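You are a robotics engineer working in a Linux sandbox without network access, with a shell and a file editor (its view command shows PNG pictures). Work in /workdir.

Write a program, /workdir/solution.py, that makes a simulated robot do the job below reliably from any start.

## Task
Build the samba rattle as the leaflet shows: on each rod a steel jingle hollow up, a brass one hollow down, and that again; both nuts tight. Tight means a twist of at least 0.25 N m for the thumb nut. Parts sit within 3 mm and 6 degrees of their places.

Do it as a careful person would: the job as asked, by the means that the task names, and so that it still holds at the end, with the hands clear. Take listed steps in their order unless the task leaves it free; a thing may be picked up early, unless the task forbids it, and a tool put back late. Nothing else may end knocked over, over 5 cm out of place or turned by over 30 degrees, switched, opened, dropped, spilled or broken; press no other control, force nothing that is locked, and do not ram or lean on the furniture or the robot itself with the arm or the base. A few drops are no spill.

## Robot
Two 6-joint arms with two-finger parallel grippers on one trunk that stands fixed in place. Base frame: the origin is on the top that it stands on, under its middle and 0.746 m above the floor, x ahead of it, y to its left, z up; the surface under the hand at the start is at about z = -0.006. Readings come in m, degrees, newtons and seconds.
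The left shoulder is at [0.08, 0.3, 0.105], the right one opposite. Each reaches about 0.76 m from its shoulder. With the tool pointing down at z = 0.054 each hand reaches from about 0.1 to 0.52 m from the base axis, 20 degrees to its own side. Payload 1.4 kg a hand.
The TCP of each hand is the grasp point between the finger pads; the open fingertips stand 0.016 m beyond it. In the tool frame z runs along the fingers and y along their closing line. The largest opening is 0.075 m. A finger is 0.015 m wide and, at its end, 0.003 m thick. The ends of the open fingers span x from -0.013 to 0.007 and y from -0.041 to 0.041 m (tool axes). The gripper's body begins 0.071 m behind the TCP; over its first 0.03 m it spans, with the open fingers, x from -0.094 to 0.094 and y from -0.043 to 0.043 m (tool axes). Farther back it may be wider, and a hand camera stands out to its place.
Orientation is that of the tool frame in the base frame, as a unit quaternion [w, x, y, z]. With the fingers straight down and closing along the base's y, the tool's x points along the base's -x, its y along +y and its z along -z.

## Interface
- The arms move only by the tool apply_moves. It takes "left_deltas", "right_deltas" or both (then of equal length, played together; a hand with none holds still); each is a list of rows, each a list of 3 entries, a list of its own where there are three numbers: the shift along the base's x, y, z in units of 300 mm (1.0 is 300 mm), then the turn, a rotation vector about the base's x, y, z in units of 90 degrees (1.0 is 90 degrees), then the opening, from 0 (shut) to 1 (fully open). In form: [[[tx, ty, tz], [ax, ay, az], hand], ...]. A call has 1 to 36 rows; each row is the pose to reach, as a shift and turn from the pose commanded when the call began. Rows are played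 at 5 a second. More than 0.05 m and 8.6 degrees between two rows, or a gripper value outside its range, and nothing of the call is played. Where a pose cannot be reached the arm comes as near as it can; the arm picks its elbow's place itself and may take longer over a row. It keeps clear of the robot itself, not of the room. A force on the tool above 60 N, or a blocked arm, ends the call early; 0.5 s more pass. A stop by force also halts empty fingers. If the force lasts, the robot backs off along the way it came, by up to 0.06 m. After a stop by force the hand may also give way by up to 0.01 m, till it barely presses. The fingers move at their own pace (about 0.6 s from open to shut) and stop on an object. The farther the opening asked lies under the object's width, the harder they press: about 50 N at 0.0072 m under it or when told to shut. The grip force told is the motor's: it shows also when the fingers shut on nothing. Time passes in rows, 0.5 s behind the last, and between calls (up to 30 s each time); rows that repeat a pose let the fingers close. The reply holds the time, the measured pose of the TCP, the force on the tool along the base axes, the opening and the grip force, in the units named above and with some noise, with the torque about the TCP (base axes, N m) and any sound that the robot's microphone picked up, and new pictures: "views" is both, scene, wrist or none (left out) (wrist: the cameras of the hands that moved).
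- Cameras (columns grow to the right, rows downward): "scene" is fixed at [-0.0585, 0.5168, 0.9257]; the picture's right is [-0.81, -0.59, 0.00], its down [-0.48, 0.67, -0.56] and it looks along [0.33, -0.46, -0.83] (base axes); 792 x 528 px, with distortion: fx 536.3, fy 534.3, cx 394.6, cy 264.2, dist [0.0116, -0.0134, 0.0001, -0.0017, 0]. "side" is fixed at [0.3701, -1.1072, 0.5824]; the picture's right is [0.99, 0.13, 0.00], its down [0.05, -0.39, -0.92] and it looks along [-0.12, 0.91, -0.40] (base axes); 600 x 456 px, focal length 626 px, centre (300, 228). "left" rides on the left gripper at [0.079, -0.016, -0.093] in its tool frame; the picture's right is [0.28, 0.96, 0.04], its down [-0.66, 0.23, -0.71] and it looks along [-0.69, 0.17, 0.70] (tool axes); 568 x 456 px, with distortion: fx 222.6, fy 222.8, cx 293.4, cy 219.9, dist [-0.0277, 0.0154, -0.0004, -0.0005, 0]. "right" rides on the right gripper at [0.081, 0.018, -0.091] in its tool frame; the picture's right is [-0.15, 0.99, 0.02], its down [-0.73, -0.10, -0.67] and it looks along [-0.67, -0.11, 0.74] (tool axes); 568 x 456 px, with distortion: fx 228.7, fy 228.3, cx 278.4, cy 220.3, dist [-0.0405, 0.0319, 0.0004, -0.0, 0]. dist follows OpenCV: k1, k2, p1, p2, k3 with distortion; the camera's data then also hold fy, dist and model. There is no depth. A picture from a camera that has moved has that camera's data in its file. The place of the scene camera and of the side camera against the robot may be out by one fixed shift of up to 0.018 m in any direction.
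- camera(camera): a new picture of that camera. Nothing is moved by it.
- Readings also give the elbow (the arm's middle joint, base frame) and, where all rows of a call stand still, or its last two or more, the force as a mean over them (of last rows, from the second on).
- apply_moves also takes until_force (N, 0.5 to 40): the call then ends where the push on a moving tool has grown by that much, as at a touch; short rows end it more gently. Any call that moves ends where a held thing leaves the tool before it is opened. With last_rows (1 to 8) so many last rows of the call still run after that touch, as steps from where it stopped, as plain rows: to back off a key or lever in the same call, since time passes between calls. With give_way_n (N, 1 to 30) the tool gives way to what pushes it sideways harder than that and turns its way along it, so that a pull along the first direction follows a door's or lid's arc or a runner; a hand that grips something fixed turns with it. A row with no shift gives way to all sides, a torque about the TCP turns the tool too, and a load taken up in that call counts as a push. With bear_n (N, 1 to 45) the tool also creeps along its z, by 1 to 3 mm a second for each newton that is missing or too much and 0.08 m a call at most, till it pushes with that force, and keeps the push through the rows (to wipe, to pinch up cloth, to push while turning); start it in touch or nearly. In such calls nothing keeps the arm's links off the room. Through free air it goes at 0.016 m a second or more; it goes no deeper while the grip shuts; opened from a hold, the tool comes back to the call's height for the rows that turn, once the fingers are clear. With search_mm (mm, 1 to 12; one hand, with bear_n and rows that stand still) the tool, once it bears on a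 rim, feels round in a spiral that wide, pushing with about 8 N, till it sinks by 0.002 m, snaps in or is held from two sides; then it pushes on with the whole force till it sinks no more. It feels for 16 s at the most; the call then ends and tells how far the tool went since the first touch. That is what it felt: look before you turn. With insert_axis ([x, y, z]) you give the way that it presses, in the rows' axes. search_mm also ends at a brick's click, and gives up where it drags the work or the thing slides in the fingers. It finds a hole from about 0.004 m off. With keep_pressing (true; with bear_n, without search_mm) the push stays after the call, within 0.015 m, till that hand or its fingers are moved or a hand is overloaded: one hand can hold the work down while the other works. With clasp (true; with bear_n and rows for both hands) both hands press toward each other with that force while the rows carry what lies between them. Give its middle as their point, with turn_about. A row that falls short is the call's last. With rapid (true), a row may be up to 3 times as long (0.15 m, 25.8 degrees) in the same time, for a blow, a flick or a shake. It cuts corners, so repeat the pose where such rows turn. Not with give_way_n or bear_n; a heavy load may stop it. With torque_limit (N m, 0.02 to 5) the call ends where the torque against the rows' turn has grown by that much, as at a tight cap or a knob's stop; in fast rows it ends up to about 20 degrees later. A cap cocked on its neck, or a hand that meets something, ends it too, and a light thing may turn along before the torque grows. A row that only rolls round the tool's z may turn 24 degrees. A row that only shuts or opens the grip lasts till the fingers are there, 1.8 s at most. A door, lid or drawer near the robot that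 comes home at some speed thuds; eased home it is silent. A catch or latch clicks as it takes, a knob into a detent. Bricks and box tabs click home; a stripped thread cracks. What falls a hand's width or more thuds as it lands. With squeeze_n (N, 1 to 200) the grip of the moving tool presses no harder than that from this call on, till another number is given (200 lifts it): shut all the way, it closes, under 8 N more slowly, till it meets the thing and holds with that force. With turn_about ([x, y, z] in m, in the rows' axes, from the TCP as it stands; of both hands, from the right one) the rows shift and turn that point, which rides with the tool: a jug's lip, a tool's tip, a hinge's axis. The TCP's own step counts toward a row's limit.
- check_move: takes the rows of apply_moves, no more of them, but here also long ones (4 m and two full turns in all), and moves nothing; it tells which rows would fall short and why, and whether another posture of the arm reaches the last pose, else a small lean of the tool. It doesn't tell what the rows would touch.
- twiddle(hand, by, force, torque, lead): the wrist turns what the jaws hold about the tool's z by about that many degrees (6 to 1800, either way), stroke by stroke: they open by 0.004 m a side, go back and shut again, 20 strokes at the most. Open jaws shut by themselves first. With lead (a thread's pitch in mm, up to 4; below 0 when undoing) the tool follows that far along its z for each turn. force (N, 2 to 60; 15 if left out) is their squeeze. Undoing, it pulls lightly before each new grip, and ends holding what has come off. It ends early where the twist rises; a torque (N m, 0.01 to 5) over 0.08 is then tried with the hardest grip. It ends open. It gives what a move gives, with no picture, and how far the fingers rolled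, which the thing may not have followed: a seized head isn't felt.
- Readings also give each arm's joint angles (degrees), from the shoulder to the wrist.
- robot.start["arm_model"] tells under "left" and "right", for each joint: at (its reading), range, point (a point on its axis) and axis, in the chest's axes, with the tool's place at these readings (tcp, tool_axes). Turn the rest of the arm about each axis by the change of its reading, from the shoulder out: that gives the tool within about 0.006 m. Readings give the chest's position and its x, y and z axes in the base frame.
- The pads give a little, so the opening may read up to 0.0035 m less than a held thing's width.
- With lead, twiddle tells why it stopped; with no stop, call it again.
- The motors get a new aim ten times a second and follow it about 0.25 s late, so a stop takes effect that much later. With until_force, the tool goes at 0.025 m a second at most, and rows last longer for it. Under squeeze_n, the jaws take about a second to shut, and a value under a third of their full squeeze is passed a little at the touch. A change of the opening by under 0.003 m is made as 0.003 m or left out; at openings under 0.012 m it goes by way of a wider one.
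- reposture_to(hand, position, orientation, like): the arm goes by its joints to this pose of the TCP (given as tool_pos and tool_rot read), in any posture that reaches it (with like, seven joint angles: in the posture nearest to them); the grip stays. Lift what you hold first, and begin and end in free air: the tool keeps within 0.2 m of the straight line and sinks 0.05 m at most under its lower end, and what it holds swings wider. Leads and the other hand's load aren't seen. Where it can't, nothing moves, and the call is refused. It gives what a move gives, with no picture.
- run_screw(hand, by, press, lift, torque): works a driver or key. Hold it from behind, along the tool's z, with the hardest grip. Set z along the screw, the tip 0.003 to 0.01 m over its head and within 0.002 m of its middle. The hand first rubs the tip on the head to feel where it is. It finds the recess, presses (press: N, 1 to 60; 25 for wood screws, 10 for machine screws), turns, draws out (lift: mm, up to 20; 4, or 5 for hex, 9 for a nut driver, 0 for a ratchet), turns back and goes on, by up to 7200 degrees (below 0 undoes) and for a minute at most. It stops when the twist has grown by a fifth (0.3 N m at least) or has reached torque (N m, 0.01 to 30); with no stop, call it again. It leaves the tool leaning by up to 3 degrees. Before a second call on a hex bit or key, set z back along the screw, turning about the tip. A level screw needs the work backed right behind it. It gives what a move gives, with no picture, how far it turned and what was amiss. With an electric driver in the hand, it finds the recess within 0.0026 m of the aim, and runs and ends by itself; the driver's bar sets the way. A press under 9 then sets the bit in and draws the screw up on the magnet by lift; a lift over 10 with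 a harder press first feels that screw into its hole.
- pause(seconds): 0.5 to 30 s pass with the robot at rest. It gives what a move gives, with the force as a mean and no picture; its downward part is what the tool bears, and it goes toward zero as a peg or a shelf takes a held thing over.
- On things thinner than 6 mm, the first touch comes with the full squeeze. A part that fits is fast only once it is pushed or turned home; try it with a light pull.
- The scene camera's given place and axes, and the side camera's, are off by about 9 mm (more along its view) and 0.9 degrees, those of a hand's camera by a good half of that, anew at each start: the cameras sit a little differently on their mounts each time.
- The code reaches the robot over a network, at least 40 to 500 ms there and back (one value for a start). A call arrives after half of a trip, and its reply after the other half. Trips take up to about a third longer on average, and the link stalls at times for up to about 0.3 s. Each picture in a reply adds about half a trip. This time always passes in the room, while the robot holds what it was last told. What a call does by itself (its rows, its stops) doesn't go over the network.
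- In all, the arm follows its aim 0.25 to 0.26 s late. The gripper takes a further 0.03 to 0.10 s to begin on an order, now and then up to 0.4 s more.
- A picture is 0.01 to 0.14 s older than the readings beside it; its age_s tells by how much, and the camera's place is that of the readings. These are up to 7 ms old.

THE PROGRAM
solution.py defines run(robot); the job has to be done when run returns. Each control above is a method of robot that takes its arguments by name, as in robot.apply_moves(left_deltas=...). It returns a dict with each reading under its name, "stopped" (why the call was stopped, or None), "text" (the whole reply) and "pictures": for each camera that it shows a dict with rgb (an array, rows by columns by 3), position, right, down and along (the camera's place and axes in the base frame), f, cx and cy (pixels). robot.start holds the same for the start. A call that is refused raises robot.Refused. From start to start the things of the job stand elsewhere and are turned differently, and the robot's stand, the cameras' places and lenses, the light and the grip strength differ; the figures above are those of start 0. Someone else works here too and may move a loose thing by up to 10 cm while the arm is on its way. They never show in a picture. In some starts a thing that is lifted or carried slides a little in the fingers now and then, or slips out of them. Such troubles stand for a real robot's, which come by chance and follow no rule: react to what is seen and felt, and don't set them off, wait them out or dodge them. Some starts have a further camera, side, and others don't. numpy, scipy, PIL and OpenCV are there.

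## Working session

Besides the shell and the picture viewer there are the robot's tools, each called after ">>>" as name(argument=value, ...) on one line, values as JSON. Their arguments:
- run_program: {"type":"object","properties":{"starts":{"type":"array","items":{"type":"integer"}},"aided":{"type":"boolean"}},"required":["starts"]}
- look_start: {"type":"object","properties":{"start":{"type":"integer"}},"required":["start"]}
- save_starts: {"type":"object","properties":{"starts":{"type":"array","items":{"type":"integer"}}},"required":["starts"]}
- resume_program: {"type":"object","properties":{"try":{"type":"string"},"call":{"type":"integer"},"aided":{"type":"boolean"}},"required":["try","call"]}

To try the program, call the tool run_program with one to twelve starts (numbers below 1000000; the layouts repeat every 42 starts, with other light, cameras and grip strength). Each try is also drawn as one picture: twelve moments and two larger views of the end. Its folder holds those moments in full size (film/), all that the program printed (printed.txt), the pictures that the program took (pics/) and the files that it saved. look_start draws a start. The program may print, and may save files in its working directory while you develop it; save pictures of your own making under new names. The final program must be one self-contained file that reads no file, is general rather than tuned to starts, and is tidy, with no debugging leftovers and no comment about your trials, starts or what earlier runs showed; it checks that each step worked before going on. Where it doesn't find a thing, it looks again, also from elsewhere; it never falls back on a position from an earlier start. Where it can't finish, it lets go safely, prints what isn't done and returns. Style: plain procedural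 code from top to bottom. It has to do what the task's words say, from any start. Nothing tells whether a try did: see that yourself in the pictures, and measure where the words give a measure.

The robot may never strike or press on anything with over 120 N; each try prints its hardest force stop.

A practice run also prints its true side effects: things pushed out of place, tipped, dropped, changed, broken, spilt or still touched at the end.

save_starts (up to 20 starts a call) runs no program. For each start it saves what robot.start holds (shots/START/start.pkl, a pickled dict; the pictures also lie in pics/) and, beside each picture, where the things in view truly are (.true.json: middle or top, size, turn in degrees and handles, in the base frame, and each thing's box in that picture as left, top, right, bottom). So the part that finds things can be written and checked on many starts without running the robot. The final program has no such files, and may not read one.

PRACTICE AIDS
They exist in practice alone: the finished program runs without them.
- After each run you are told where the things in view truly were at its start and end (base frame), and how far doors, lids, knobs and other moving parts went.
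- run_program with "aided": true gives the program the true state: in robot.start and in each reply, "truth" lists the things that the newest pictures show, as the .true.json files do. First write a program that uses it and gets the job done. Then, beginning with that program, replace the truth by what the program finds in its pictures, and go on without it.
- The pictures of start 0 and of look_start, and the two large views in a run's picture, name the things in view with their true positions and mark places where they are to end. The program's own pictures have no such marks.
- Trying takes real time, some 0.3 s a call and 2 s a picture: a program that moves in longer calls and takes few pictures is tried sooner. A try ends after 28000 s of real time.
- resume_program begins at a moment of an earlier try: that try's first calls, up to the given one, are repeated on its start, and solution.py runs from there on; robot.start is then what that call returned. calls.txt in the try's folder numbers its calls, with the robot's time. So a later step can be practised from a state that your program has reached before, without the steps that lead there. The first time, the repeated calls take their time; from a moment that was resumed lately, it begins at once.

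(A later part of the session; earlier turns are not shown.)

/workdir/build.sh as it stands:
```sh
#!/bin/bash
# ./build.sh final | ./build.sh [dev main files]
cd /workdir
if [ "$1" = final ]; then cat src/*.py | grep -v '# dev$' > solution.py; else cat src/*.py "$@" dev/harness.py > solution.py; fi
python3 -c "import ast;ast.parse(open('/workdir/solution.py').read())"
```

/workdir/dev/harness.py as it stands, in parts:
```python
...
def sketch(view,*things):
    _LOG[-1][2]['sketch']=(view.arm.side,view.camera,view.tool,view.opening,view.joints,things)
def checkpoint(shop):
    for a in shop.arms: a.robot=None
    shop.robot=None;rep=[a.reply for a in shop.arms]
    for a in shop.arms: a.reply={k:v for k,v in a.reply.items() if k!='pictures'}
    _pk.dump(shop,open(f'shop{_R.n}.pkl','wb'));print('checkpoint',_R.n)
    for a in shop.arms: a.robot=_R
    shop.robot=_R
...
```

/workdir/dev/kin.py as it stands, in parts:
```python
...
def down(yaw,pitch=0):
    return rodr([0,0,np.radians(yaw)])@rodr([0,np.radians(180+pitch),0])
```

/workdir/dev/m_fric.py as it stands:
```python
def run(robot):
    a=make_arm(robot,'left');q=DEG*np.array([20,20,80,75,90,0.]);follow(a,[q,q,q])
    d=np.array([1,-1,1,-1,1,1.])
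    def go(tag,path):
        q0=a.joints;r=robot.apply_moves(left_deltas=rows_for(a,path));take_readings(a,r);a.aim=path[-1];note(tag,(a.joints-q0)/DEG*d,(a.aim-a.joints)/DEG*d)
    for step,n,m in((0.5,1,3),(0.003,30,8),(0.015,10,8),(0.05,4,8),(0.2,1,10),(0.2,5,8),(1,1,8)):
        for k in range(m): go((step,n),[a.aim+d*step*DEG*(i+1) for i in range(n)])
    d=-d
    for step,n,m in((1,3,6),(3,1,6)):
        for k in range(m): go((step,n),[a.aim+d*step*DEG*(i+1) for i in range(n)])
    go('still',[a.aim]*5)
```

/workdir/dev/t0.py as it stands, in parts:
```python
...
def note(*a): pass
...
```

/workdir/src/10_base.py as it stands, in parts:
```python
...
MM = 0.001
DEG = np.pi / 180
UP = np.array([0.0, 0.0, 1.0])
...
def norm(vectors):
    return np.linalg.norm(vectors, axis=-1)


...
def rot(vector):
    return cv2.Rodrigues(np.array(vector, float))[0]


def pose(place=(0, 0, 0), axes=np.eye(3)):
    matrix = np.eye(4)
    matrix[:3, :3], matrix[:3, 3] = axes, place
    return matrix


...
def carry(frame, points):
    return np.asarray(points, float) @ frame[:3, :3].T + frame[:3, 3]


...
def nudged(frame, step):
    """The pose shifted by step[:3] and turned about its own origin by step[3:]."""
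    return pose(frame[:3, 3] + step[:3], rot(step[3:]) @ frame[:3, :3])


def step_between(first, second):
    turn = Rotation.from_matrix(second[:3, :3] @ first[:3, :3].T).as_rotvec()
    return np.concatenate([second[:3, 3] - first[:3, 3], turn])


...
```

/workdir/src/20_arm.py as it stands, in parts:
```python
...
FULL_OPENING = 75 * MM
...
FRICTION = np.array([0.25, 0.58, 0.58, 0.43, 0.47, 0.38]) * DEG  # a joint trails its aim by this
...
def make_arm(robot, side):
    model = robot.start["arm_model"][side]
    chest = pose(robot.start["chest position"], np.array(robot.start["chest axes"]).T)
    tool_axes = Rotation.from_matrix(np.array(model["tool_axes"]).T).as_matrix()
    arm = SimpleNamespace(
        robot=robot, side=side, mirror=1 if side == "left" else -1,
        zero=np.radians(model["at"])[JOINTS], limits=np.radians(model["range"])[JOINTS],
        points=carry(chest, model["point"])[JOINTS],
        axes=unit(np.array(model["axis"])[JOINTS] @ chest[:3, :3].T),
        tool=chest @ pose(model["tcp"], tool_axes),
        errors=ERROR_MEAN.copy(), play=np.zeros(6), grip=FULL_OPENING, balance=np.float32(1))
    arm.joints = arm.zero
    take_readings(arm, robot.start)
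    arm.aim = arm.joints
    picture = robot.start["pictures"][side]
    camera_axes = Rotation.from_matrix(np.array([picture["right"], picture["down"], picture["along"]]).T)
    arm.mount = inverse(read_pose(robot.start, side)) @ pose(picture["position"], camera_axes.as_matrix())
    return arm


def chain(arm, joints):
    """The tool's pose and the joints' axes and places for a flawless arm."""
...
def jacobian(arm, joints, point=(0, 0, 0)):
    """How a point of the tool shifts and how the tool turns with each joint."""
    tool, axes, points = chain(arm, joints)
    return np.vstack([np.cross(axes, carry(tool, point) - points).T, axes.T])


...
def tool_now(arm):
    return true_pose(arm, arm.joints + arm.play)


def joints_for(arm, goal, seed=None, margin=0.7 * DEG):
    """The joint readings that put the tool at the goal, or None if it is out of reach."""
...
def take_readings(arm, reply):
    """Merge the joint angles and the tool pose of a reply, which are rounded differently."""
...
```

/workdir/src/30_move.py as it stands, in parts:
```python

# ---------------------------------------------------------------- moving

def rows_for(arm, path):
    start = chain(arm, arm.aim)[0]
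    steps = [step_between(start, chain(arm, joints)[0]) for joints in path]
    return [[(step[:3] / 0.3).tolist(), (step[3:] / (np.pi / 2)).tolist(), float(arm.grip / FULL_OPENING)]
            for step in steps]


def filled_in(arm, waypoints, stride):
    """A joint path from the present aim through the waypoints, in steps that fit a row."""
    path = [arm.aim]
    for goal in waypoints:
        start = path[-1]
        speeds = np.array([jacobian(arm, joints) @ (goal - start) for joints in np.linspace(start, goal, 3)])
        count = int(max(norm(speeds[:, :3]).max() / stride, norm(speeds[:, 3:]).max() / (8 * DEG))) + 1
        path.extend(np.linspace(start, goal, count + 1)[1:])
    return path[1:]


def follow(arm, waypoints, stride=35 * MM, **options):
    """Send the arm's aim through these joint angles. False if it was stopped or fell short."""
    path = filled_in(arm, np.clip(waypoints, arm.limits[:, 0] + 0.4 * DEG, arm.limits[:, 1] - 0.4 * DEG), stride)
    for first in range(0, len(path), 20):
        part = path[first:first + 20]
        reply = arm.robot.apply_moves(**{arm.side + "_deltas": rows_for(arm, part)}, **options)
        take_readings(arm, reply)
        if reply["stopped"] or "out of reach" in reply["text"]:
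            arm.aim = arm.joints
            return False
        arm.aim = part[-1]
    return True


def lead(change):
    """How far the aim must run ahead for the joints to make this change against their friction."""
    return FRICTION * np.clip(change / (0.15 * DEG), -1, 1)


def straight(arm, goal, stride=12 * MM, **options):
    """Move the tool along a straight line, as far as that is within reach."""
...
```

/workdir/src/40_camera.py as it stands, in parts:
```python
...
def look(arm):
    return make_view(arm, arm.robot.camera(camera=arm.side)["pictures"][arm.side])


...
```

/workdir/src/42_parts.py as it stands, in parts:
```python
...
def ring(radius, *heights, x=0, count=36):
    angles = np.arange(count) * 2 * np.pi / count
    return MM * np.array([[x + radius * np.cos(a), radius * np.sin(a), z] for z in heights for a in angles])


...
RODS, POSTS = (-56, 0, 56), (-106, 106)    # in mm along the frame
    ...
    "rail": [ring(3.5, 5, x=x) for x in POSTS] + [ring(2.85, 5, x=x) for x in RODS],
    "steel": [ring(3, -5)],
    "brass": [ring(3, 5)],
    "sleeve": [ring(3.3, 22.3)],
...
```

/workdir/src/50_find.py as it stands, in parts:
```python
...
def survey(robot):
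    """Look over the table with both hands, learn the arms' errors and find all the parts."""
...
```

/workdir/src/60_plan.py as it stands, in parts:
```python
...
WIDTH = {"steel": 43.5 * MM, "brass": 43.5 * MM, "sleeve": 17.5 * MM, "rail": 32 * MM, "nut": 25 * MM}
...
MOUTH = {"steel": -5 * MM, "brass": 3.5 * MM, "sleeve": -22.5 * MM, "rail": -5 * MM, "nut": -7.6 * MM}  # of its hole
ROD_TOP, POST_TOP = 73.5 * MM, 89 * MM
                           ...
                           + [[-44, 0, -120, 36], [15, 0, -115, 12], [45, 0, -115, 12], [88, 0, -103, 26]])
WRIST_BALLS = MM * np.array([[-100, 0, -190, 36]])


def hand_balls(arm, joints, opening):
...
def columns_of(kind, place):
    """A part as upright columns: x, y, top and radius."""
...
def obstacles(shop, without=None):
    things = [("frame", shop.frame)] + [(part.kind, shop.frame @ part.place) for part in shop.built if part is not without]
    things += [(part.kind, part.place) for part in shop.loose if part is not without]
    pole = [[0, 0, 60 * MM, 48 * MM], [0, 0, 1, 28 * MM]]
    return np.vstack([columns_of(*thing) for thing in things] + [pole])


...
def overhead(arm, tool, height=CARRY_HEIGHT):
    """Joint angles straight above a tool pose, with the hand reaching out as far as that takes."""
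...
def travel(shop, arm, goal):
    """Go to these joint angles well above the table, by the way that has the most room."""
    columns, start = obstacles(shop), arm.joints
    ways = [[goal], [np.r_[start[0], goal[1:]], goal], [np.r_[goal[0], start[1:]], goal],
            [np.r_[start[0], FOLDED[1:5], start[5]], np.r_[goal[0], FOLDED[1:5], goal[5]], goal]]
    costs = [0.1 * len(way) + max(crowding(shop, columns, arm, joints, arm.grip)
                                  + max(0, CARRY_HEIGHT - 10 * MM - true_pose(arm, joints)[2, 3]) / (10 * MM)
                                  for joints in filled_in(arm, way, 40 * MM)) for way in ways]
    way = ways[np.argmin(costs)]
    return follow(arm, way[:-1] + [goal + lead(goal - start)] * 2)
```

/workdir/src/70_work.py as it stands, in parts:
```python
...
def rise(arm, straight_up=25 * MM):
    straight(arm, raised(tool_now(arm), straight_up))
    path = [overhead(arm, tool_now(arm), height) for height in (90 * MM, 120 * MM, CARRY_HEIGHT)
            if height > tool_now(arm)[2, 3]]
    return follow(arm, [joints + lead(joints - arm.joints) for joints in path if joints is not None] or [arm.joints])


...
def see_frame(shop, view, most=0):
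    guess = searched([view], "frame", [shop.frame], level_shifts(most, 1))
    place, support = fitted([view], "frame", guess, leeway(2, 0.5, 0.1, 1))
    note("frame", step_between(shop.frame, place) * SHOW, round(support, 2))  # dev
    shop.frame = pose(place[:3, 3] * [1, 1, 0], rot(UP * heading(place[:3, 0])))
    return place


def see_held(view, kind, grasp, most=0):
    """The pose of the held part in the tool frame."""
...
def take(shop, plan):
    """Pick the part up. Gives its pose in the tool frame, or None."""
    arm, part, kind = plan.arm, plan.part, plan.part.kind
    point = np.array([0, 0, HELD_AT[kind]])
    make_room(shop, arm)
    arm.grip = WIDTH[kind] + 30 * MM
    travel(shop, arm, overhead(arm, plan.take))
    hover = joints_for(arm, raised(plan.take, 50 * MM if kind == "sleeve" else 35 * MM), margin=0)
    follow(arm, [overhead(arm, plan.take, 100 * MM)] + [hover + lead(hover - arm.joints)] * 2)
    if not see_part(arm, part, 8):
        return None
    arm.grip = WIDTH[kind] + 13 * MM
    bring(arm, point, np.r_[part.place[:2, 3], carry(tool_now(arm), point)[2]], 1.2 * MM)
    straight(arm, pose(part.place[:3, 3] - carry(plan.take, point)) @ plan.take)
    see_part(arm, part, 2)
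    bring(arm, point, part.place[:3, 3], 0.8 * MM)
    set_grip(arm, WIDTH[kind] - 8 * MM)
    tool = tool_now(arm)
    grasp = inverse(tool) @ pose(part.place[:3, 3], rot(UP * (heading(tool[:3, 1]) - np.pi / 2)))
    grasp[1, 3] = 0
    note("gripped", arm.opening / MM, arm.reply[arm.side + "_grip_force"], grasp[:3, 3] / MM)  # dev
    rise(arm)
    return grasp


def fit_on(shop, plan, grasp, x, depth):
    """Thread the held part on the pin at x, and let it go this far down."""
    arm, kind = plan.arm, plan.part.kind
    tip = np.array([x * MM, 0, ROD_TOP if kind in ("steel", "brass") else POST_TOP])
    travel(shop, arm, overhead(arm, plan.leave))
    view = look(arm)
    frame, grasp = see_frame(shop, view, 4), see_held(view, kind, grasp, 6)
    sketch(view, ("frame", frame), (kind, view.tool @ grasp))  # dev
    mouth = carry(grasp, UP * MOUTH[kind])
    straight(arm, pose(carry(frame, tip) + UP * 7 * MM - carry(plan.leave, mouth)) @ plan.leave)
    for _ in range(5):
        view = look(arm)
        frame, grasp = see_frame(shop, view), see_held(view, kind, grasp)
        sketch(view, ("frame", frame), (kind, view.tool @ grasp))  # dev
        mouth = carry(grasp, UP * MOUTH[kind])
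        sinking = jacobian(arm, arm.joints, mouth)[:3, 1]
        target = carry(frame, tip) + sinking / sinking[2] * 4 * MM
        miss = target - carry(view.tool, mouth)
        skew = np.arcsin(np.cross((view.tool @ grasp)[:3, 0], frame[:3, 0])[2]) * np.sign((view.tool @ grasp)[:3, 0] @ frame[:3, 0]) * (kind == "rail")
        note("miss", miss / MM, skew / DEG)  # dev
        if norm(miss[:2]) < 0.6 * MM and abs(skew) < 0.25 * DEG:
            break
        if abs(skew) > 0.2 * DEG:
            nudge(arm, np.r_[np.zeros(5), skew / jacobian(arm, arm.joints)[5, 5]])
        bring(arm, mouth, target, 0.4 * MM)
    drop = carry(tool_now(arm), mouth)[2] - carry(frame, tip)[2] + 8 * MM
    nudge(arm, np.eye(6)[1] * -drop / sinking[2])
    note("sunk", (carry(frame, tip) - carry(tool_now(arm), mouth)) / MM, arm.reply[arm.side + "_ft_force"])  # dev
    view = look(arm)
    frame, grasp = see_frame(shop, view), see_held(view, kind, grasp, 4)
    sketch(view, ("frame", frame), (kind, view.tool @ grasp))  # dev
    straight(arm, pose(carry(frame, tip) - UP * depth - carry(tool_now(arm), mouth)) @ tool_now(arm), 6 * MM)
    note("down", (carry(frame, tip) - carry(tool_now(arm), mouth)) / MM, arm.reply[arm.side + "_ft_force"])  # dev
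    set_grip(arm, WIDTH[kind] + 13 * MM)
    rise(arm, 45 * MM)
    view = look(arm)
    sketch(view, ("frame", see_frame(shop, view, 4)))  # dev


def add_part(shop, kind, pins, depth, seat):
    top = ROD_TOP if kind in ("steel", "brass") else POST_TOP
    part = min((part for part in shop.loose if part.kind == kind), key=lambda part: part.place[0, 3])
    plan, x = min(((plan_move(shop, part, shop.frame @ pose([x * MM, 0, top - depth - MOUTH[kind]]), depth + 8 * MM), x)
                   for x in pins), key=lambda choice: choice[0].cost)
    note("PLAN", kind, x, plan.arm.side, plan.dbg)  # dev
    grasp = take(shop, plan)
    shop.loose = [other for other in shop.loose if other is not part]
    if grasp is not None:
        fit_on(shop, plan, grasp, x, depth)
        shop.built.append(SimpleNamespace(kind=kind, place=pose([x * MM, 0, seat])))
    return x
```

```bash
cd /workdir && grep -n "PLAN" runs/008_start0/printed.txt; sed -n '/PLAN rail/,$p' runs/008_start0/printed.txt | grep -v nudge | cut -c1-150
```

```text
42:55 PLAN steel -56 left (0, np.float64(0.0), np.float64(0.07))
108:121 PLAN steel 0 left (0, np.float64(0.0), np.float64(0.02))
143:158 PLAN brass -56 right (6, np.float64(0.15), np.float64(0.02))
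160:181 PLAN brass 0 right (12, np.float64(0.02), np.float64(0.04))
213:253 PLAN sleeve 106 left (0, np.float64(0.0), np.float64(0.0))
241:287 PLAN sleeve -106 right (6, np.float64(0.02), np.float64(0.0))
313:367 PLAN rail 0 right (12, np.float64(0.02), np.float64(0.08))
367 PLAN rail 0 right (12, np.float64(0.02), np.float64(0.08))
370 part [ 0.53 -2.55 -0.89  0.55 -0.02 -0.1 ] 0.98
372 part [-0.11  2.68  0.29 -0.32 -0.   -0.11] 0.84
381 gripped 31.6 49.7 [-1.7   0.    4.41]
385 frame [-0.73  2.99 -0.06 -0.    0.    0.03] 0.29
385 held [ 0.07 -0.17  0.65 -0.23  0.01 -0.37] 4.2 0.84
387 frame [ 0.81 -0.33  0.04  0.    0.02 -0.13] 0.18
387 held [-0.64 -0.04  0.31  0.37  0.01 -0.05] 0.5 0.83
387 miss [1.18 1.55 2.05] -0.3279649469805466
397 frame [-1.49  0.07 -0.    0.   -0.   -0.21] 0.2
397 held [-0.02  0.01  0.02  0.13  0.1   0.05] 0.3 0.82
397 miss [-1.29  1.25  2.51] 0.34796412952665706
407 frame [ 0.3  -0.01  0.   -0.    0.    0.03] 0.2
407 held [-3.28 -0.13  0.89  0.59  0.11  0.33] 1.6 0.81
407 miss [ 0.66 -0.87  1.39] 1.236674284872314
417 frame [-0.31 -0.48 -0.05 -0.    0.01 -0.11] 0.16
417 held [ 3.22  0.13 -0.89 -0.32 -0.29 -0.15] 2.5 0.78
417 miss [0.58 4.41 7.56] 0.18577897896778892
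426 frame [ 0.02 -0.64 -0.02  0.    0.01 -0.22] 0.15
426 held [-0.02  0.    0.1   0.14 -0.03 -0.02] 3.6 0.74
426 miss [-0.3   2.43 11.45] 0.3492218343341645
436 sunk [ 0.31  5.03 17.17] [2.5, 3.1, 0.5]
437 frame [-0.53 -1.18 -0.25 -0.01 -0.   -0.39] 0.14
437 held [ 1.44 -1.21  1.96 -0.09 -2.13  1.43] 2.1 0.74
438 down [-0.53  1.92 22.95] [-2.7, -4.3, -1.5]
442 frame [ 1.01  0.39 -0.03  0.01  0.06 -0.09] 0.29
checkpoint 442
cpu 40
```

```bash
cd /workdir && python3 dev/sk.py 008_start0 2 1.1 385 387 437 442
```

```text
(no output)
```

View /tmp/a.png

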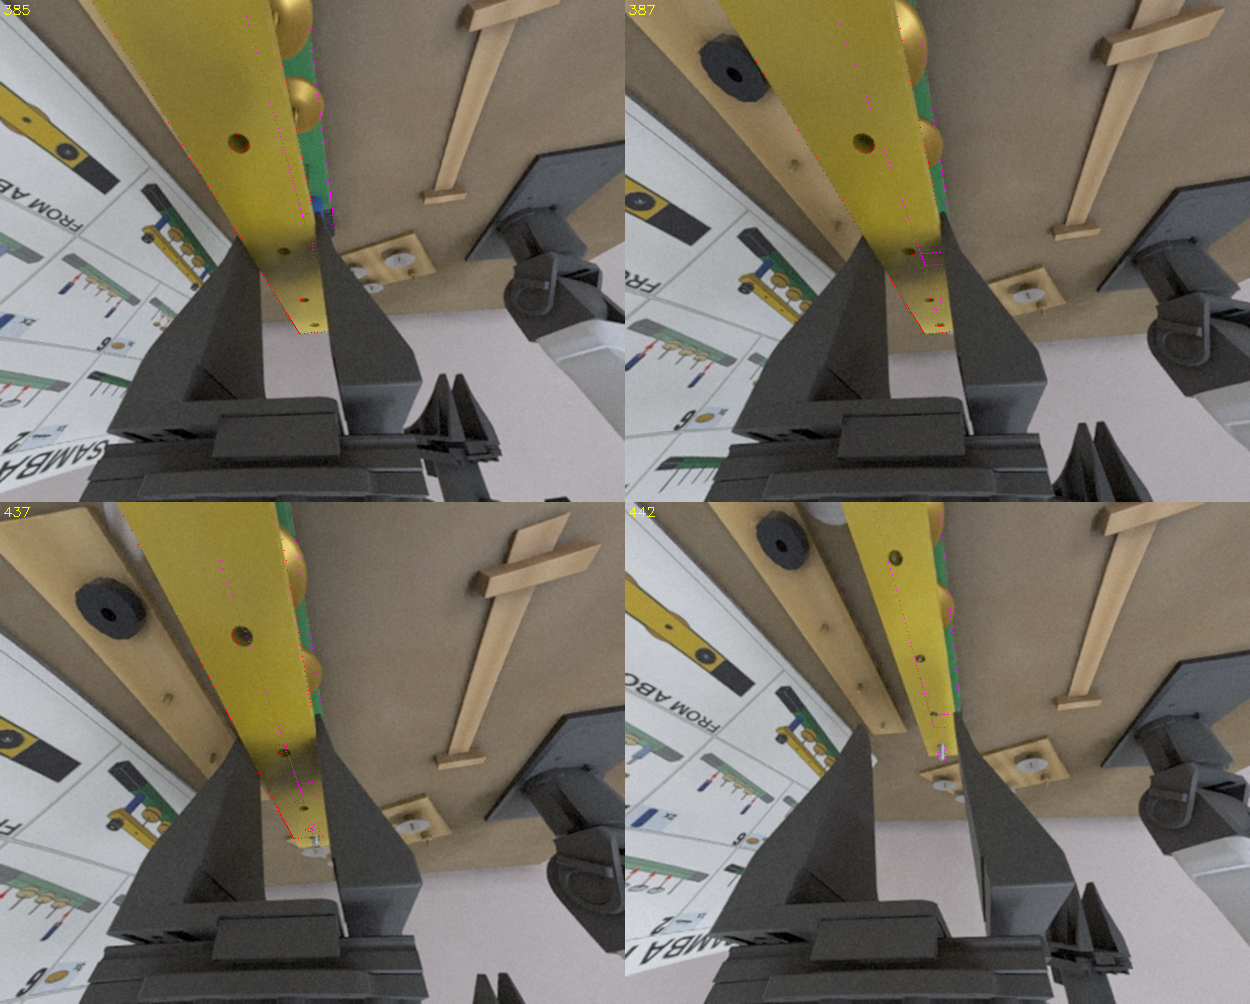

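```bash
cd /workdir && python3 - <<'E'
import re
def sub(f,a,b):
    s=open(f).read();assert s.count(a)==1,(f,a,s.count(a));open(f,'w').write(s.replace(a,b))
open('dev/ed.py','w').write('''def sub(f,a,b):
    f='/workdir/'+f;s=open(f).read();assert s.count(a)==1,(f,a,s.count(a));open(f,'w').write(s.replace(a,b))
''')
sub('src/42_parts.py','"steel": [ring(3, -5)],\n    "brass": [ring(3, 5)],','"steel": [ring(2.75, -4.2)],\n    "brass": [ring(2.7, 4.3)],')
sub('src/20_arm.py','play=np.zeros(6), grip','play=np.zeros(6), drag=np.zeros(6), grip')
sub('src/60_plan.py','''    pole = [[0, 0, 60 * MM, 48 * MM], [0, 0, 1, 28 * MM]]
    return np.vstack([columns_of(*thing) for thing in things] + [pole])''','''    return np.vstack([columns_of(*thing) for thing in things] + [ROBOT_COLUMNS])''')
sub('src/60_plan.py','WRIST_BALLS = MM * np.array([[-100, 0, -190, 36]])\n','WRIST_BALLS = MM * np.array([[-100, 0, -190, 36]])\nROBOT_COLUMNS = MM * np.array([[0, 0, 60, 48], [0, 0, 1000, 28], [60, 300, 160, 55], [60, -300, 160, 55]])\n')
sub('src/60_plan.py','way[:-1] + [goal + lead(goal - start)] * 2)','way[:-1] + [goal + lead(goal - start)])')
open('src/30_move.py','w').write('''

# ---------------------------------------------------------------- moving

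def rows_for(arm, path):
    start = chain(arm, arm.aim)[0]
    steps = [step_between(start, chain(arm, joints)[0]) for joints in path]
    return [[(step[:3] / 0.3).tolist(), (step[3:] / (np.pi / 2)).tolist(), float(arm.grip / FULL_OPENING)]
            for step in steps]


def filled_in(arm, waypoints, stride):
    """A joint path from the present aim through the waypoints, in steps that fit a row."""
    path = [arm.aim]
    for goal in waypoints:
        start = path[-1]
        speeds = np.array([jacobian(arm, joints) @ (goal - start) for joints in np.linspace(start, goal, 3)])
        count = int(max(norm(speeds[:, :3]).max() / stride, norm(speeds[:, 3:]).max() / (8 * DEG))) + 1
        path.extend(np.linspace(start, goal, count + 1)[1:])
    return path[1:]


def follow(arm, waypoints, stride=35 * MM, **options):
    """Send the arm's aim through these joint angles. False if it was stopped or fell short.

    Where the joints come to rest tells what else drags on them, and the next aims allow for that.
    """
    aims = np.clip(np.array(waypoints) + arm.drag, arm.limits[:, 0] + 0.4 * DEG, arm.limits[:, 1] - 0.4 * DEG)
    path = filled_in(arm, aims, stride) + [aims[-1]]
    for part in np.array_split(path, (len(path) + 23) // 24):
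        reply = arm.robot.apply_moves(**{arm.side + "_deltas": rows_for(arm, part)}, **options)
        take_readings(arm, reply)
        if reply["stopped"] or "out of reach" in reply["text"]:
            arm.aim = arm.joints
            return False
        arm.aim = part[-1]
    lag = arm.aim - arm.joints
    arm.drag = np.clip(0.9 * arm.drag, lag - FRICTION, lag + FRICTION).clip(-0.9 * DEG, 0.9 * DEG)
    return True


def lead(change):
    """How far the aim must run ahead for the joints to make this change against their friction."""
    return FRICTION * np.clip(change / (0.15 * DEG), -1, 1)


def straight(arm, goal, stride=12 * MM, **options):
    """Move the tool along a straight line, as far as that is within reach."""
    start, path = tool_now(arm), [arm.joints]
    step = step_between(start, goal)
    count = int(max(norm(step[:3]) / (15 * MM), norm(step[3:]) / (7 * DEG))) + 1
    for share in np.linspace(0, 1, count + 1)[1:]:
        joints = joints_for(arm, nudged(start, step * share), path[-1], margin=0)
        if joints is None:
            break
        path.append(joints)
    leads = [lead((b - a) * count) for a, b in zip(path, path[1:])] or [0]
    aims = [joints + ahead for joints, ahead in zip(path, leads[:1] + leads)]
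    return follow(arm, aims, stride, **options) and len(path) > count


def nudge(arm, change):
    """Change some joints a little, while friction keeps the others still."""
    return follow(arm, [arm.joints + change + FRICTION * np.sign(change)], 4 * MM)


def bring(arm, point, target, tolerance):
    """Bring a point of the tool over a target, and about to its height."""
    axes = tool_now(arm)[:3, :3]
    for _ in range(8):
        miss = target - carry(tool_now(arm), point)
        if norm(miss[:2]) < tolerance and abs(miss[2]) < 1.5 * MM:
            return True
        if norm(miss[:2]) > 2.5 * MM or abs(miss[2]) > 10 * MM:
            straight(arm, pose(target - axes @ point, axes))
        else:
            levers = jacobian(arm, arm.joints, point)[:3] * [0, 1, 0, 1, 1, 0]
            change = np.linalg.pinv(levers) @ miss
            needed = np.abs(change) * norm(levers.T) > [0, MM, 0, 0.6 * tolerance, 0.6 * tolerance, 0]
            before = arm.joints  # dev
            nudge(arm, change * needed)
            note("nudge", change * needed / DEG, (arm.joints - before) / DEG, arm.drag / DEG)  # dev
    return False


def set_grip(arm, opening, **options):
    arm.grip = float(np.clip(opening, 0, FULL_OPENING))
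    return follow(arm, [arm.joints] * 2, **options)
''')
s=open('src/70_work.py').read()
i=s.index('def fit_on');j=s.index('def add_part')
s=s[:i]+'''def fit_on(shop, plan, grasp, x, depth):
    """Thread the held part on the pin at x, and let it go this far down."""
    arm, kind = plan.arm, plan.part.kind
    tip = np.array([x * MM, 0, ROD_TOP if kind in ("steel", "brass") else POST_TOP])
    travel(shop, arm, overhead(arm, plan.leave))
    view = look(arm)
    frame, grasp = shop.frame if kind == "rail" else see_frame(shop, view, 4), see_held(view, kind, grasp, 6)
    sketch(view, ("frame", frame), (kind, view.tool @ grasp))  # dev
    mouth = carry(grasp, UP * MOUTH[kind])
    hover = pose(carry(frame, tip) + UP * 12 * MM - carry(plan.leave, mouth)) @ plan.leave
    if kind == "rail":
        straight(arm, hover @ pose([0, -40 * MM * np.sign(arm.mount[1, 3]), 0]))
        view = look(arm)
        frame = see_frame(shop, view, 4)
        sketch(view, ("frame", frame), (kind, view.tool @ grasp))  # dev
    straight(arm, hover)
    for attempt in range(8):
        for _ in range(4):
            view = look(arm)
            frame, grasp = frame if kind == "rail" else see_frame(shop, view), see_held(view, kind, grasp)
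            sketch(view, ("frame", frame), (kind, view.tool @ grasp))  # dev
            mouth = carry(grasp, UP * MOUTH[kind])
            sinking = jacobian(arm, arm.joints, mouth)[:3, 1]
            aside = rot(UP * 2.4 * attempt) @ [0.6 * MM * np.sqrt(attempt), 0, 0]
            target = carry(frame, tip) + sinking / sinking[2] * 4 * MM + aside
            miss = target - carry(view.tool, mouth)
            skew = np.arcsin(np.cross((view.tool @ grasp)[:3, 0], frame[:3, 0])[2]) * np.sign((view.tool @ grasp)[:3, 0] @ frame[:3, 0]) * (kind == "rail")
            note("miss", miss / MM, skew / DEG)  # dev
            if norm(miss[:2]) < 0.6 * MM and abs(skew) < 0.25 * DEG and abs(miss[2]) < 2.5 * MM:
                break
            if abs(skew) > 0.2 * DEG:
                nudge(arm, np.r_[np.zeros(5), skew / jacobian(arm, arm.joints)[5, 5]])
            bring(arm, mouth, target, 0.4 * MM)
        drop = carry(tool_now(arm), mouth)[2] - carry(frame, tip)[2] + 8 * MM
        drag = arm.drag
        nudge(arm, np.eye(6)[1] * -drop / sinking[2])
        sunk = carry(frame, tip) - carry(tool_now(arm), mouth)
        note("sunk", sunk / MM, arm.reply[arm.side + "_ft_force"])  # dev
        if sunk[2] < 4.5 * MM and kind != "nut":
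            aim = arm.aim - arm.drag
            follow(arm, [aim + np.array([0, 0, 0, np.cos(a), np.sin(a), np.sin(a / 2) * (kind == "rail")]) * (0.45 + 0.03 * a) * DEG for a in np.arange(16) * np.pi / 4] + [aim])
            sunk = carry(frame, tip) - carry(tool_now(arm), mouth)
            note("wiggled", sunk / MM, arm.reply[arm.side + "_ft_force"])  # dev
        arm.drag = drag
        view = look(arm)
        frame, grasp = frame if kind == "rail" else see_frame(shop, view), see_held(view, kind, grasp, 4)
        sketch(view, ("frame", frame), (kind, view.tool @ grasp))  # dev
        if sunk[2] > 4.5 * MM or kind == "nut":
            break
        straight(arm, hover)
    if kind == "nut":
        shop.dbg = arm, grasp, frame
        return
    straight(arm, pose(carry(frame, tip) - UP * depth - carry(tool_now(arm), mouth)) @ tool_now(arm), 6 * MM)
    note("down", (carry(frame, tip) - carry(tool_now(arm), mouth)) / MM, arm.reply[arm.side + "_ft_force"])  # dev
    set_grip(arm, WIDTH[kind] + 13 * MM)
    rise(arm, 45 * MM)
    view = look(arm)
    sketch(view, ("frame", shop.frame if kind == "rail" else see_frame(shop, view, 4)))  # dev


'''+s[j:]
s=s.replace("+ [hover + lead(hover - arm.joints)] * 2)","+ [hover + lead(hover - arm.joints)])")
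open('src/70_work.py','w').write(s)
open('dev/m_nut0.py','w').write('''def run(robot):
    shop=survey(robot);checkpoint(shop)
    x=add_part(shop,'sleeve',POSTS,14*MM,40.5*MM);add_part(shop,'sleeve',[-x],14*MM,40.5*MM)
    checkpoint(shop)
    add_part(shop,'rail',[0],22*MM,68*MM)
    checkpoint(shop)
    shop.x=add_part(shop,'nut',POSTS,5*MM,80*MM)
    checkpoint(shop)
''')
E
./build.sh dev/m_nut0.py
```

```text
(no output)
```

>>> run_program(starts=[0,1,3,12])

```text
start 0: the program ran to its end; ended at 328 s after 184 calls; force stops 0; side effects: shaker nut is still touched; picture: runs/010_start0/film.png
truly, at the start (base frame, m): rattle frame middle [0.332, 0.11, 0.038], turned -91.0 degrees; steel jingle middle [0.188, 0.419, 0.016], turned -68.0 degrees; steel jingle middle [0.261, 0.449, 0.016], turned -86.0 degrees; steel jingle middle [0.334, 0.479, 0.016], turned 107.0 degrees; steel jingle middle [0.22, 0.344, 0.016], turned 96.0 degrees; steel jingle middle [0.292, 0.376, 0.016], turned 116.0 degrees; steel jingle middle [0.364, 0.405, 0.016], turned 106.0 degrees; brass jingle middle [0.232, -0.216, 0.015], turned -103.0 degrees; brass jingle middle [0.307, -0.236, 0.015], turned 92.0 degrees; brass jingle middle [0.383, -0.256, 0.015], turned -109.0 degrees; brass jingle middle [0.211, -0.293, 0.015], turned -91.0 degrees; brass jingle middle [0.287, -0.314, 0.015], turned 72.0 degrees; brass jingle middle [0.362, -0.333, 0.015], turned -83.0 degrees; top rail middle [0.182, 0.142, 0.013], turned -89.0 degrees; spacer sleeve middle [0.359, -0.102, 0.016], turned 150.0 degrees; spacer sleeve middle [0.179, -0.051, 0.016], turned -43.0 degrees
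truly, at the end (base frame, m): rattle frame middle [0.332, 0.109, 0.038], turned -91.0 degrees; steel jingle middle [0.188, 0.419, 0.016], turned -68.0 degrees; steel jingle middle [0.261, 0.449, 0.016], turned -86.0 degrees; steel jingle middle [0.334, 0.479, 0.016], turned 107.0 degrees; steel jingle middle [0.22, 0.344, 0.016], turned 96.0 degrees; steel jingle middle [0.292, 0.376, 0.016], turned 116.0 degrees; steel jingle middle [0.364, 0.405, 0.016], turned 106.0 degrees; brass jingle middle [0.232, -0.216, 0.015], turned -103.0 degrees; brass jingle middle [0.307, -0.236, 0.015], turned 92.0 degrees; brass jingle middle [0.383, -0.256, 0.015], turned -109.0 degrees; brass jingle middle [0.211, -0.293, 0.015], turned -91.0 degrees; brass jingle middle [0.287, -0.314, 0.015], turned 72.0 degrees; brass jingle middle [0.362, -0.333, 0.015], turned -83.0 degrees; top rail middle [0.332, 0.108, 0.072], turned -91.0 degrees; spacer sleeve middle [0.33, 0.003, 0.034], turned 165.0 degrees; spacer sleeve middle [0.333, 0.216, 0.034], turned 3.0 degrees
checkpoint 55
checkpoint 118
checkpoint 162
checkpoint 184
cpu 42

start 1: the program ran to its end; ended at 402 s after 268 calls; force stops 0; side effects: shaker nut is still touched; picture: runs/010_start1/film.png
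truly, at the start (base frame, m): rattle frame middle [0.335, 0.052, 0.043], turned -80.0 degrees; steel jingle middle [0.272, 0.379, 0.021], turned 99.0 degrees; steel jingle middle [0.339, 0.419, 0.021], turned 122.0 degrees; steel jingle middle [0.406, 0.459, 0.021], turned 111.0 degrees; steel jingle middle [0.312, 0.31, 0.021], turned -66.0 degrees; steel jingle middle [0.381, 0.35, 0.021], turned -70.0 degrees; steel jingle middle [0.447, 0.391, 0.021], turned -56.0 degrees; brass jingle middle [0.233, -0.228, 0.02], turned -73.0 degrees; brass jingle middle [0.31, -0.212, 0.02], turned -101.0 degrees; brass jingle middle [0.386, -0.194, 0.02], turned 91.0 degrees; brass jingle middle [0.251, -0.306, 0.02], turned 120.0 degrees; brass jingle middle [0.327, -0.289, 0.02], turned -82.0 degrees; brass jingle middle [0.404, -0.273, 0.02], turned -91.0 degrees; top rail middle [0.231, 0.057, 0.018], turned 98.0 degrees; spacer sleeve middle [0.229, -0.115, 0.021], turned -116.0 degrees; spacer sleeve middle [0.433, -0.376, 0.021], turned 26.0 degrees
truly, at the end (base frame, m): 
checkpoint 55
checkpoint 117
checkpoint 236
checkpoint 268
cpu 44

start 3: the program ran to its end; ended at 402 s after 292 calls; force stops 1, the hardest at 140 N; side effects: shaker nut is still touched; picture: runs/010_start3/film.png
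truly, at the start (base frame, m): rattle frame middle [0.312, -0.047, 0.039], turned -86.0 degrees; steel jingle middle [0.21, 0.329, 0.017], turned -85.0 degrees; steel jingle middle [0.288, 0.338, 0.017], turned 77.0 degrees; steel jingle middle [0.364, 0.345, 0.017], turned 102.0 degrees; steel jingle middle [0.218, 0.25, 0.017], turned 87.0 degrees; steel jingle middle [0.295, 0.257, 0.017], turned -76.0 degrees; steel jingle middle [0.374, 0.266, 0.017], turned 83.0 degrees; brass jingle middle [0.335, -0.326, 0.015], turned -66.0 degrees; brass jingle middle [0.413, -0.326, 0.015], turned -76.0 degrees; brass jingle middle [0.492, -0.327, 0.015], turned -81.0 degrees; brass jingle middle [0.336, -0.407, 0.015], turned -100.0 degrees; brass jingle middle [0.414, -0.406, 0.015], turned -88.0 degrees; brass jingle middle [0.491, -0.405, 0.015], turned 99.0 degrees; top rail middle [0.176, -0.044, 0.013], turned 99.0 degrees; spacer sleeve middle [0.084, 0.131, 0.017], turned -88.0 degrees; spacer sleeve middle [0.571, -0.268, 0.017], turned 9.0 degrees
truly, at the end (base frame, m): rattle frame middle [0.311, -0.049, 0.039], turned -86.0 degrees; steel jingle middle [0.21, 0.329, 0.017], turned -85.0 degrees; steel jingle middle [0.288, 0.338, 0.017], turned 77.0 degrees; steel jingle middle [0.364, 0.345, 0.017], turned 102.0 degrees; steel jingle middle [0.218, 0.25, 0.017], turned 87.0 degrees; steel jingle middle [0.295, 0.257, 0.017], turned -76.0 degrees; steel jingle middle [0.374, 0.266, 0.017], turned 83.0 degrees; brass jingle middle [0.335, -0.326, 0.015], turned -66.0 degrees; brass jingle middle [0.413, -0.326, 0.015], turned -76.0 degrees; brass jingle middle [0.492, -0.327, 0.015], turned -81.0 degrees; brass jingle middle [0.336, -0.407, 0.015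], turned -100.0 degrees; brass jingle middle [0.414, -0.406, 0.015], turned -88.0 degrees; brass jingle middle [0.491, -0.405, 0.015], turned 99.0 degrees; top rail middle [0.311, -0.049, 0.053], turned 94.0 degrees; spacer sleeve middle [0.102, 0.145, 0.003], turned -76.0 degrees; spacer sleeve middle [0.303, 0.056, 0.035], turned 72.0 degrees
checkpoint 55
checkpoint 210
checkpoint 253
checkpoint 292
cpu 45

start 12: the program ran to its end; ended at 302 s after 185 calls; force stops 0; side effects: shaker nut is still touched; picture: runs/010_start12/film.png
truly, at the start (base frame, m): rattle frame middle [0.32, 0.094, 0.035], turned -132.0 degrees; steel jingle middle [0.494, 0.481, 0.013], turned -157.0 degrees; steel jingle middle [0.539, 0.416, 0.013], turned 27.0 degrees; steel jingle middle [0.583, 0.352, 0.013], turned -161.0 degrees; steel jingle middle [0.428, 0.435, 0.013], turned 36.0 degrees; steel jingle middle [0.472, 0.372, 0.013], turned -163.0 degrees; steel jingle middle [0.516, 0.307, 0.013], turned -167.0 degrees; brass jingle middle [0.117, -0.051, 0.011], turned -140.0 degrees; brass jingle middle [0.166, -0.111, 0.011], turned 25.0 degrees; brass jingle middle [0.218, -0.17, 0.011], turned 32.0 degrees; brass jingle middle [0.056, -0.102, 0.011], turned 17.0 degrees; brass jingle middle [0.105, -0.163, 0.011], turned 47.0 degrees; brass jingle middle [0.156, -0.222, 0.011], turned -148.0 degrees; top rail middle [0.274, 0.214, 0.009], turned -135.0 degrees; spacer sleeve middle [0.249, 0.351, 0.013], turned 67.0 degrees; spacer sleeve middle [0.547, 0.101, 0.013], turned -154.0 degrees
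truly, at the end (base frame, m): rattle frame middle [0.32, 0.094, 0.035], turned -132.0 degrees; steel jingle middle [0.494, 0.481, 0.013], turned -157.0 degrees; steel jingle middle [0.539, 0.416, 0.013], turned 27.0 degrees; steel jingle middle [0.583, 0.352, 0.013], turned -161.0 degrees; steel jingle middle [0.428, 0.435, 0.013], turned 36.0 degrees; steel jingle middle [0.472, 0.372, 0.013], turned -163.0 degrees; steel jingle middle [0.516, 0.307, 0.013], turned -167.0 degrees; brass jingle middle [0.117, -0.051, 0.011], turned -140.0 degrees; brass jingle middle [0.166, -0.111, 0.011], turned 25.0 degrees; brass jingle middle [0.218, -0.17, 0.011], turned 32.0 degrees; brass jingle middle [0.056, -0.102, 0.011], turned 17.0 degrees; brass jingle middle [0.105, -0.163, 0.011], turned 47.0 degrees; brass jingle middle [0.156, -0.222, 0.011], turned -148.0 degrees; top rail middle [0.32, 0.094, 0.058], turned -132.0 degrees; spacer sleeve middle [0.249, 0.015, 0.031], turned -2.0 degrees; spacer sleeve middle [0.391, 0.173, 0.031], turned -130.0 degrees
checkpoint 55
checkpoint 119
checkpoint 154
checkpoint 185
cpu 45
```

```bash
cd /workdir && grep -v "nudge\|find" runs/010_start3/notes.txt | cut -c1-200 | head -40; grep '!!' runs/010_*/notes.txt | cut -c1-300 | head -20
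```

```text
55 PLAN sleeve -106 right (0, np.float64(0.02), np.float64(0.0))
58 !! apply_moves None ['row 12 (row 12: the arm would meet the other arm; short by 0.022 m and 3.0 degrees)']
59 !! apply_moves None ['row 1 (row 1: the arm would meet the other arm; short by 0.029 m and 4.0 degrees)']
60 part [-0.36 -0.07  0.63  0.01 -0.04  0.05] 0.85
61 !! apply_moves None ['row 2 (row 2: the arm would meet the other arm; short by 0.008 m and 1.0 degrees)']
62 !! apply_moves None ['row 2 (row 2: the arm would meet the other arm; short by 0.009 m and 1.0 degrees)']
63 !! apply_moves None ['row 2 (row 2: the arm would meet the other arm; short by 0.009 m and 1.0 degrees)']
64 !! apply_moves None ['row 2 (row 2: the arm would meet the other arm; short by 0.009 m and 1.0 degrees)']
65 !! apply_moves None ['row 2 (row 2: the arm would meet the other arm; short by 0.008 m and 1.0 degrees)']
66 !! apply_moves None ['row 2 (row 2: the arm would meet the other arm; short by 0.01 m and 1.0 degrees)']
67 !! apply_moves None ['row 2 (row 2: the arm would meet the other arm; short by 0.009 m and 1.0 degrees)']
68 !! apply_moves None ['row 2 (row 2: the arm would meet the other arm; short by 0.008 m and 1.0 degrees)']
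69 !! apply_moves None ['row 6 (row 6: the arm would meet the other arm; short by 0.005 m and 0.0 degrees)']
70 part [-0.08 -0.6  -0.24  0.03 -0.04 -0.22] 0.86
72 !! apply_moves stopped in row 6 (right hand): the force on the tool passed its limit at 140 N (the readings are from after the stop); the commanded pose is now the measured one []
79 gripped 9.6 0.2 [2.2  0.   7.77]
81 !! apply_moves None ['row 3 (row 3: the arm would meet the other arm; short by 0.014 m and 1.0 degrees)']
83 frame [-0.58 -0.11  0.27  0.01 -0.01  0.1 ] 0.5
83 held [-4.13  0.28 -3.24  0.41  1.43 -0.14] 12.1 0.0
85 frame [ 0.2  -0.22  0.52  0.04 -0.06 -0.13] 0.46
85 held [-0.41  0.08 -0.21  0.13  0.02 -0.03] 11.5 0.0
85 miss [  1.14   3.89 -10.67] 0.0
94 frame [-0.29 -0.04  0.55  0.07 -0.03  0.08] 0.43
94 held [-0.12  0.4   1.01  0.46 -0.47 -0.07] 12.5 0.0
94 miss [ 0.42  0.14 -0.09] 0.0
95 sunk [0.33 0.15 8.27] [-2.9, -3.0, -1.3]
96 frame [-0.04 -0.1   0.49  0.01 -0.04 -0.  ] 0.46
96 held [-3.19  0.01 -4.21  0.03  0.1  -0.01] 15.2 0.0
97 down [-1.98 -0.97 13.38] [-1.7, -1.9, -0.1]
101 frame [ 0.3   0.52  0.02  0.   -0.09  0.08] 0.49
101 PLAN sleeve 106 right (18, np.float64(0.55), np.float64(0.0))
103 !! apply_moves None ['row 2 (row 2: joint 4 at its end (1 is at the shoulder); short by 0.01 m and 2.0 degrees)']
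104 part [-0.84  1.44  0.56  0.02 -0.08 -0.46] 0.92
108 part [-0.58 -0.21 -1.02 -0.12 -0.08 -1.07] 0.79
112 gripped 16.0 33.8 [0.82 0.   5.63]
116 frame [ 0.24  0.33  0.79  0.   -0.02 -0.01] 0.54
116 held [-1.91 -0.33  3.13  0.81 -2.38 -0.27] 2.7 0.6
118 frame [-0.92 -0.97  0.58 -0.01 -0.03 -0.04] 0.58
118 held [ 0.35  0.03 -0.21  0.37 -1.49 -0.14] 4.4 0.63
118 miss [ -1.87   1.35 -10.52] 0.0
runs/010_start3/notes.txt:58 !! apply_moves None ['row 12 (row 12: the arm would meet the other arm; short by 0.022 m and 3.0 degrees)']
runs/010_start3/notes.txt:59 !! apply_moves None ['row 1 (row 1: the arm would meet the other arm; short by 0.029 m and 4.0 degrees)']
runs/010_start3/notes.txt:61 !! apply_moves None ['row 2 (row 2: the arm would meet the other arm; short by 0.008 m and 1.0 degrees)']
runs/010_start3/notes.txt:62 !! apply_moves None ['row 2 (row 2: the arm would meet the other arm; short by 0.009 m and 1.0 degrees)']
runs/010_start3/notes.txt:63 !! apply_moves None ['row 2 (row 2: the arm would meet the other arm; short by 0.009 m and 1.0 degrees)']
runs/010_start3/notes.txt:64 !! apply_moves None ['row 2 (row 2: the arm would meet the other arm; short by 0.009 m and 1.0 degrees)']
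runs/010_start3/notes.txt:65 !! apply_moves None ['row 2 (row 2: the arm would meet the other arm; short by 0.008 m and 1.0 degrees)']
runs/010_start3/notes.txt:66 !! apply_moves None ['row 2 (row 2: the arm would meet the other arm; short by 0.01 m and 1.0 degrees)']
runs/010_start3/notes.txt:67 !! apply_moves None ['row 2 (row 2: the arm would meet the other arm; short by 0.009 m and 1.0 degrees)']
runs/010_start3/notes.txt:68 !! apply_moves None ['row 2 (row 2: the arm would meet the other arm; short by 0.008 m and 1.0 degrees)']
runs/010_start3/notes.txt:69 !! apply_moves None ['row 6 (row 6: the arm would meet the other arm; short by 0.005 m and 0.0 degrees)']
runs/010_start3/notes.txt:72 !! apply_moves stopped in row 6 (right hand): the force on the tool passed its limit at 140 N (the readings are from after the stop); the commanded pose is now the measured one []
runs/010_start3/notes.txt:81 !! apply_moves None ['row 3 (row 3: the arm would meet the other arm; short by 0.014 m and 1.0 degrees)']
runs/010_start3/notes.txt:103 !! apply_moves None ['row 2 (row 2: joint 4 at its end (1 is at the shoulder); short by 0.01 m and 2.0 degrees)']
```

```bash
cd /workdir && for s in 0 12; do echo == $s; grep -v "nudge\|find\|frame\|held" runs/010_start$s/notes.txt | cut -c1-140; done
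```

```text
== 0
55 PLAN sleeve 106 left (0, np.float64(0.0), np.float64(0.0))
59 part [-0.15 -0.37 -0.86  0.03 -0.07 -0.09] 0.91
65 part [-0.74 -0.38  0.36 -0.03 -0.07  0.28] 0.93
71 gripped 16.299999999999997 31.1 [-0.44  0.    6.1 ]
77 miss [-0.25 -0.14 -6.87] -0.0
81 miss [-0.62  0.19 -0.25] -0.0
84 miss [ 0.29  0.2  -0.32] -0.0
85 sunk [ 1.03 -0.13  8.04] [-0.3, -0.6, 0.4]
87 down [ 0.08  0.05 15.03] [2.2, -0.1, 1.5]
91 PLAN sleeve -106 right (6, np.float64(0.0), np.float64(0.0))
95 part [-0.89  0.47  0.03 -0.03 -0.08  0.32] 0.91
98 part [-0.05  0.04 -0.62 -0.   -0.    0.42] 0.91
102 gripped 16.0 30.6 [0.52 0.   4.61]
108 miss [ -0.17   0.26 -10.52] 0.0
111 miss [-0.3  -0.03  1.2 ] 0.0
112 sunk [-0.06  0.29  4.74] [-3.8, -4.7, -2.2]
114 down [ 0.08  0.79 14.7 ] [3.4, 2.7, 0.2]
118 PLAN rail 0 left (0, np.float64(0.1), np.float64(0.24))
122 part [ 0.05 -0.28 -0.58 -0.12 -0.05 -0.14] 0.91
125 part [ 0.04  0.28 -0.04  0.05 -0.04  0.15] 0.9
127 gripped 31.3 49.3 [0.02 0.   7.41]
135 miss [ 0.19 -2.68 -5.3 ] -0.3464971208142734
141 miss [ 0.09 -0.3   1.08] -0.49594806278614834
147 miss [-0.11  0.39  0.62] 0.3029871445797759
155 miss [ 0.08 -0.32  1.38] 0.2338981192542111
156 sunk [ 0.14 -0.63  8.57] [-1.4, 0.8, -0.6]
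158 down [-0.27  0.1  16.74] [1.3, -1.1, 6.8]
162 PLAN nut -106 left (0, np.float64(0.61), np.float64(0.0))
165 part [ 0.03 -1.95 -3.13 -0.04 -0.02 -0.  ] 0.81
167 part [ 1.25 -1.86 -1.59 -0.   -0.02  0.08] 0.58
170 gripped 23.099999999999998 43.6 [ 0.37  0.   12.13]
176 miss [ 4.94 -3.75 -3.95] -0.0
182 miss [-0.16 -0.1   0.14] -0.0
183 sunk [ 0.47 -1.02  2.21] [0.0, 0.1, 1.4]
== 12
55 PLAN sleeve -106 left (0, np.float64(0.0), np.float64(0.0))
59 part [-0.45  0.53  1.03 -0.01 -0.12 -0.59] 0.92
61 part [-0.36 -0.12 -0.68  0.23 -0.04  0.18] 0.92
63 gripped 16.799999999999997 39.4 [-0.54  0.    4.56]
69 miss [-0.68 -1.55 -7.76] -0.0
75 miss [-0.01 -0.07  0.22] -0.0
76 sunk [-0.03 -0.43  6.47] [-1.1, 2.1, 0.6]
78 down [ 0.42 -1.02 15.81] [1.5, -1.7, 0.0]
82 PLAN sleeve 106 left (36, np.float64(0.02), np.float64(0.0))
85 part [-0.11 -1.17 -1.89 -0.06 -0.1  -1.24] 0.89
90 part [ 1.73 -0.58 -1.35 -0.2   0.03 -0.33] 0.67
98 gripped 16.0 37.1 [-0.46  0.    5.35]
104 miss [ 2.51 -0.22 -9.51] 0.0
112 miss [ 0.55 -0.02  0.29] 0.0
113 sunk [ 1.29 -0.38  9.67] [0.5, -0.3, -0.1]
115 down [-0.17 -0.2  14.59] [0.5, 0.3, 0.6]
119 PLAN rail 0 right (24, np.float64(0.04), np.float64(0.0))
124 part [ 1.46 -0.69  0.19 -0.02  0.01 -0.05] 0.93
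126 part [ 3.88  2.29 -0.38 -0.17  0.16 -0.04] 0.75
135 gripped 31.399999999999995 56.8 [-1.41  0.    6.9 ]
143 miss [ -0.04   0.82 -11.53] -0.24324291019741906
147 miss [-0.25 -0.13  1.03] -0.01697151666803971
148 sunk [0.15 0.29 7.29] [0.4, 0.2, 0.7]
150 down [ 0.12  1.01 21.48] [-0.5, -0.8, -0.7]
154 PLAN nut -106 left (18, np.float64(0.0), np.float64(0.0))
158 part [ 0.71  1.57 -1.04 -0.01 -0.01 -0.01] 0.81
164 part [ 1.83 -0.34 -1.66 -0.01 -0.01  0.23] 0.66
167 gripped 24.5 56.9 [ 0.4   0.   11.89]
173 miss [-1.7  -1.89 -7.16] -0.0
179 miss [ 0.47 -1.85  0.19] -0.0
183 miss [-0.08 -0.53 -0.52] -0.0
184 sunk [ 0.06 -0.63  5.27] [-1.2, 2.3, 1.1]
```

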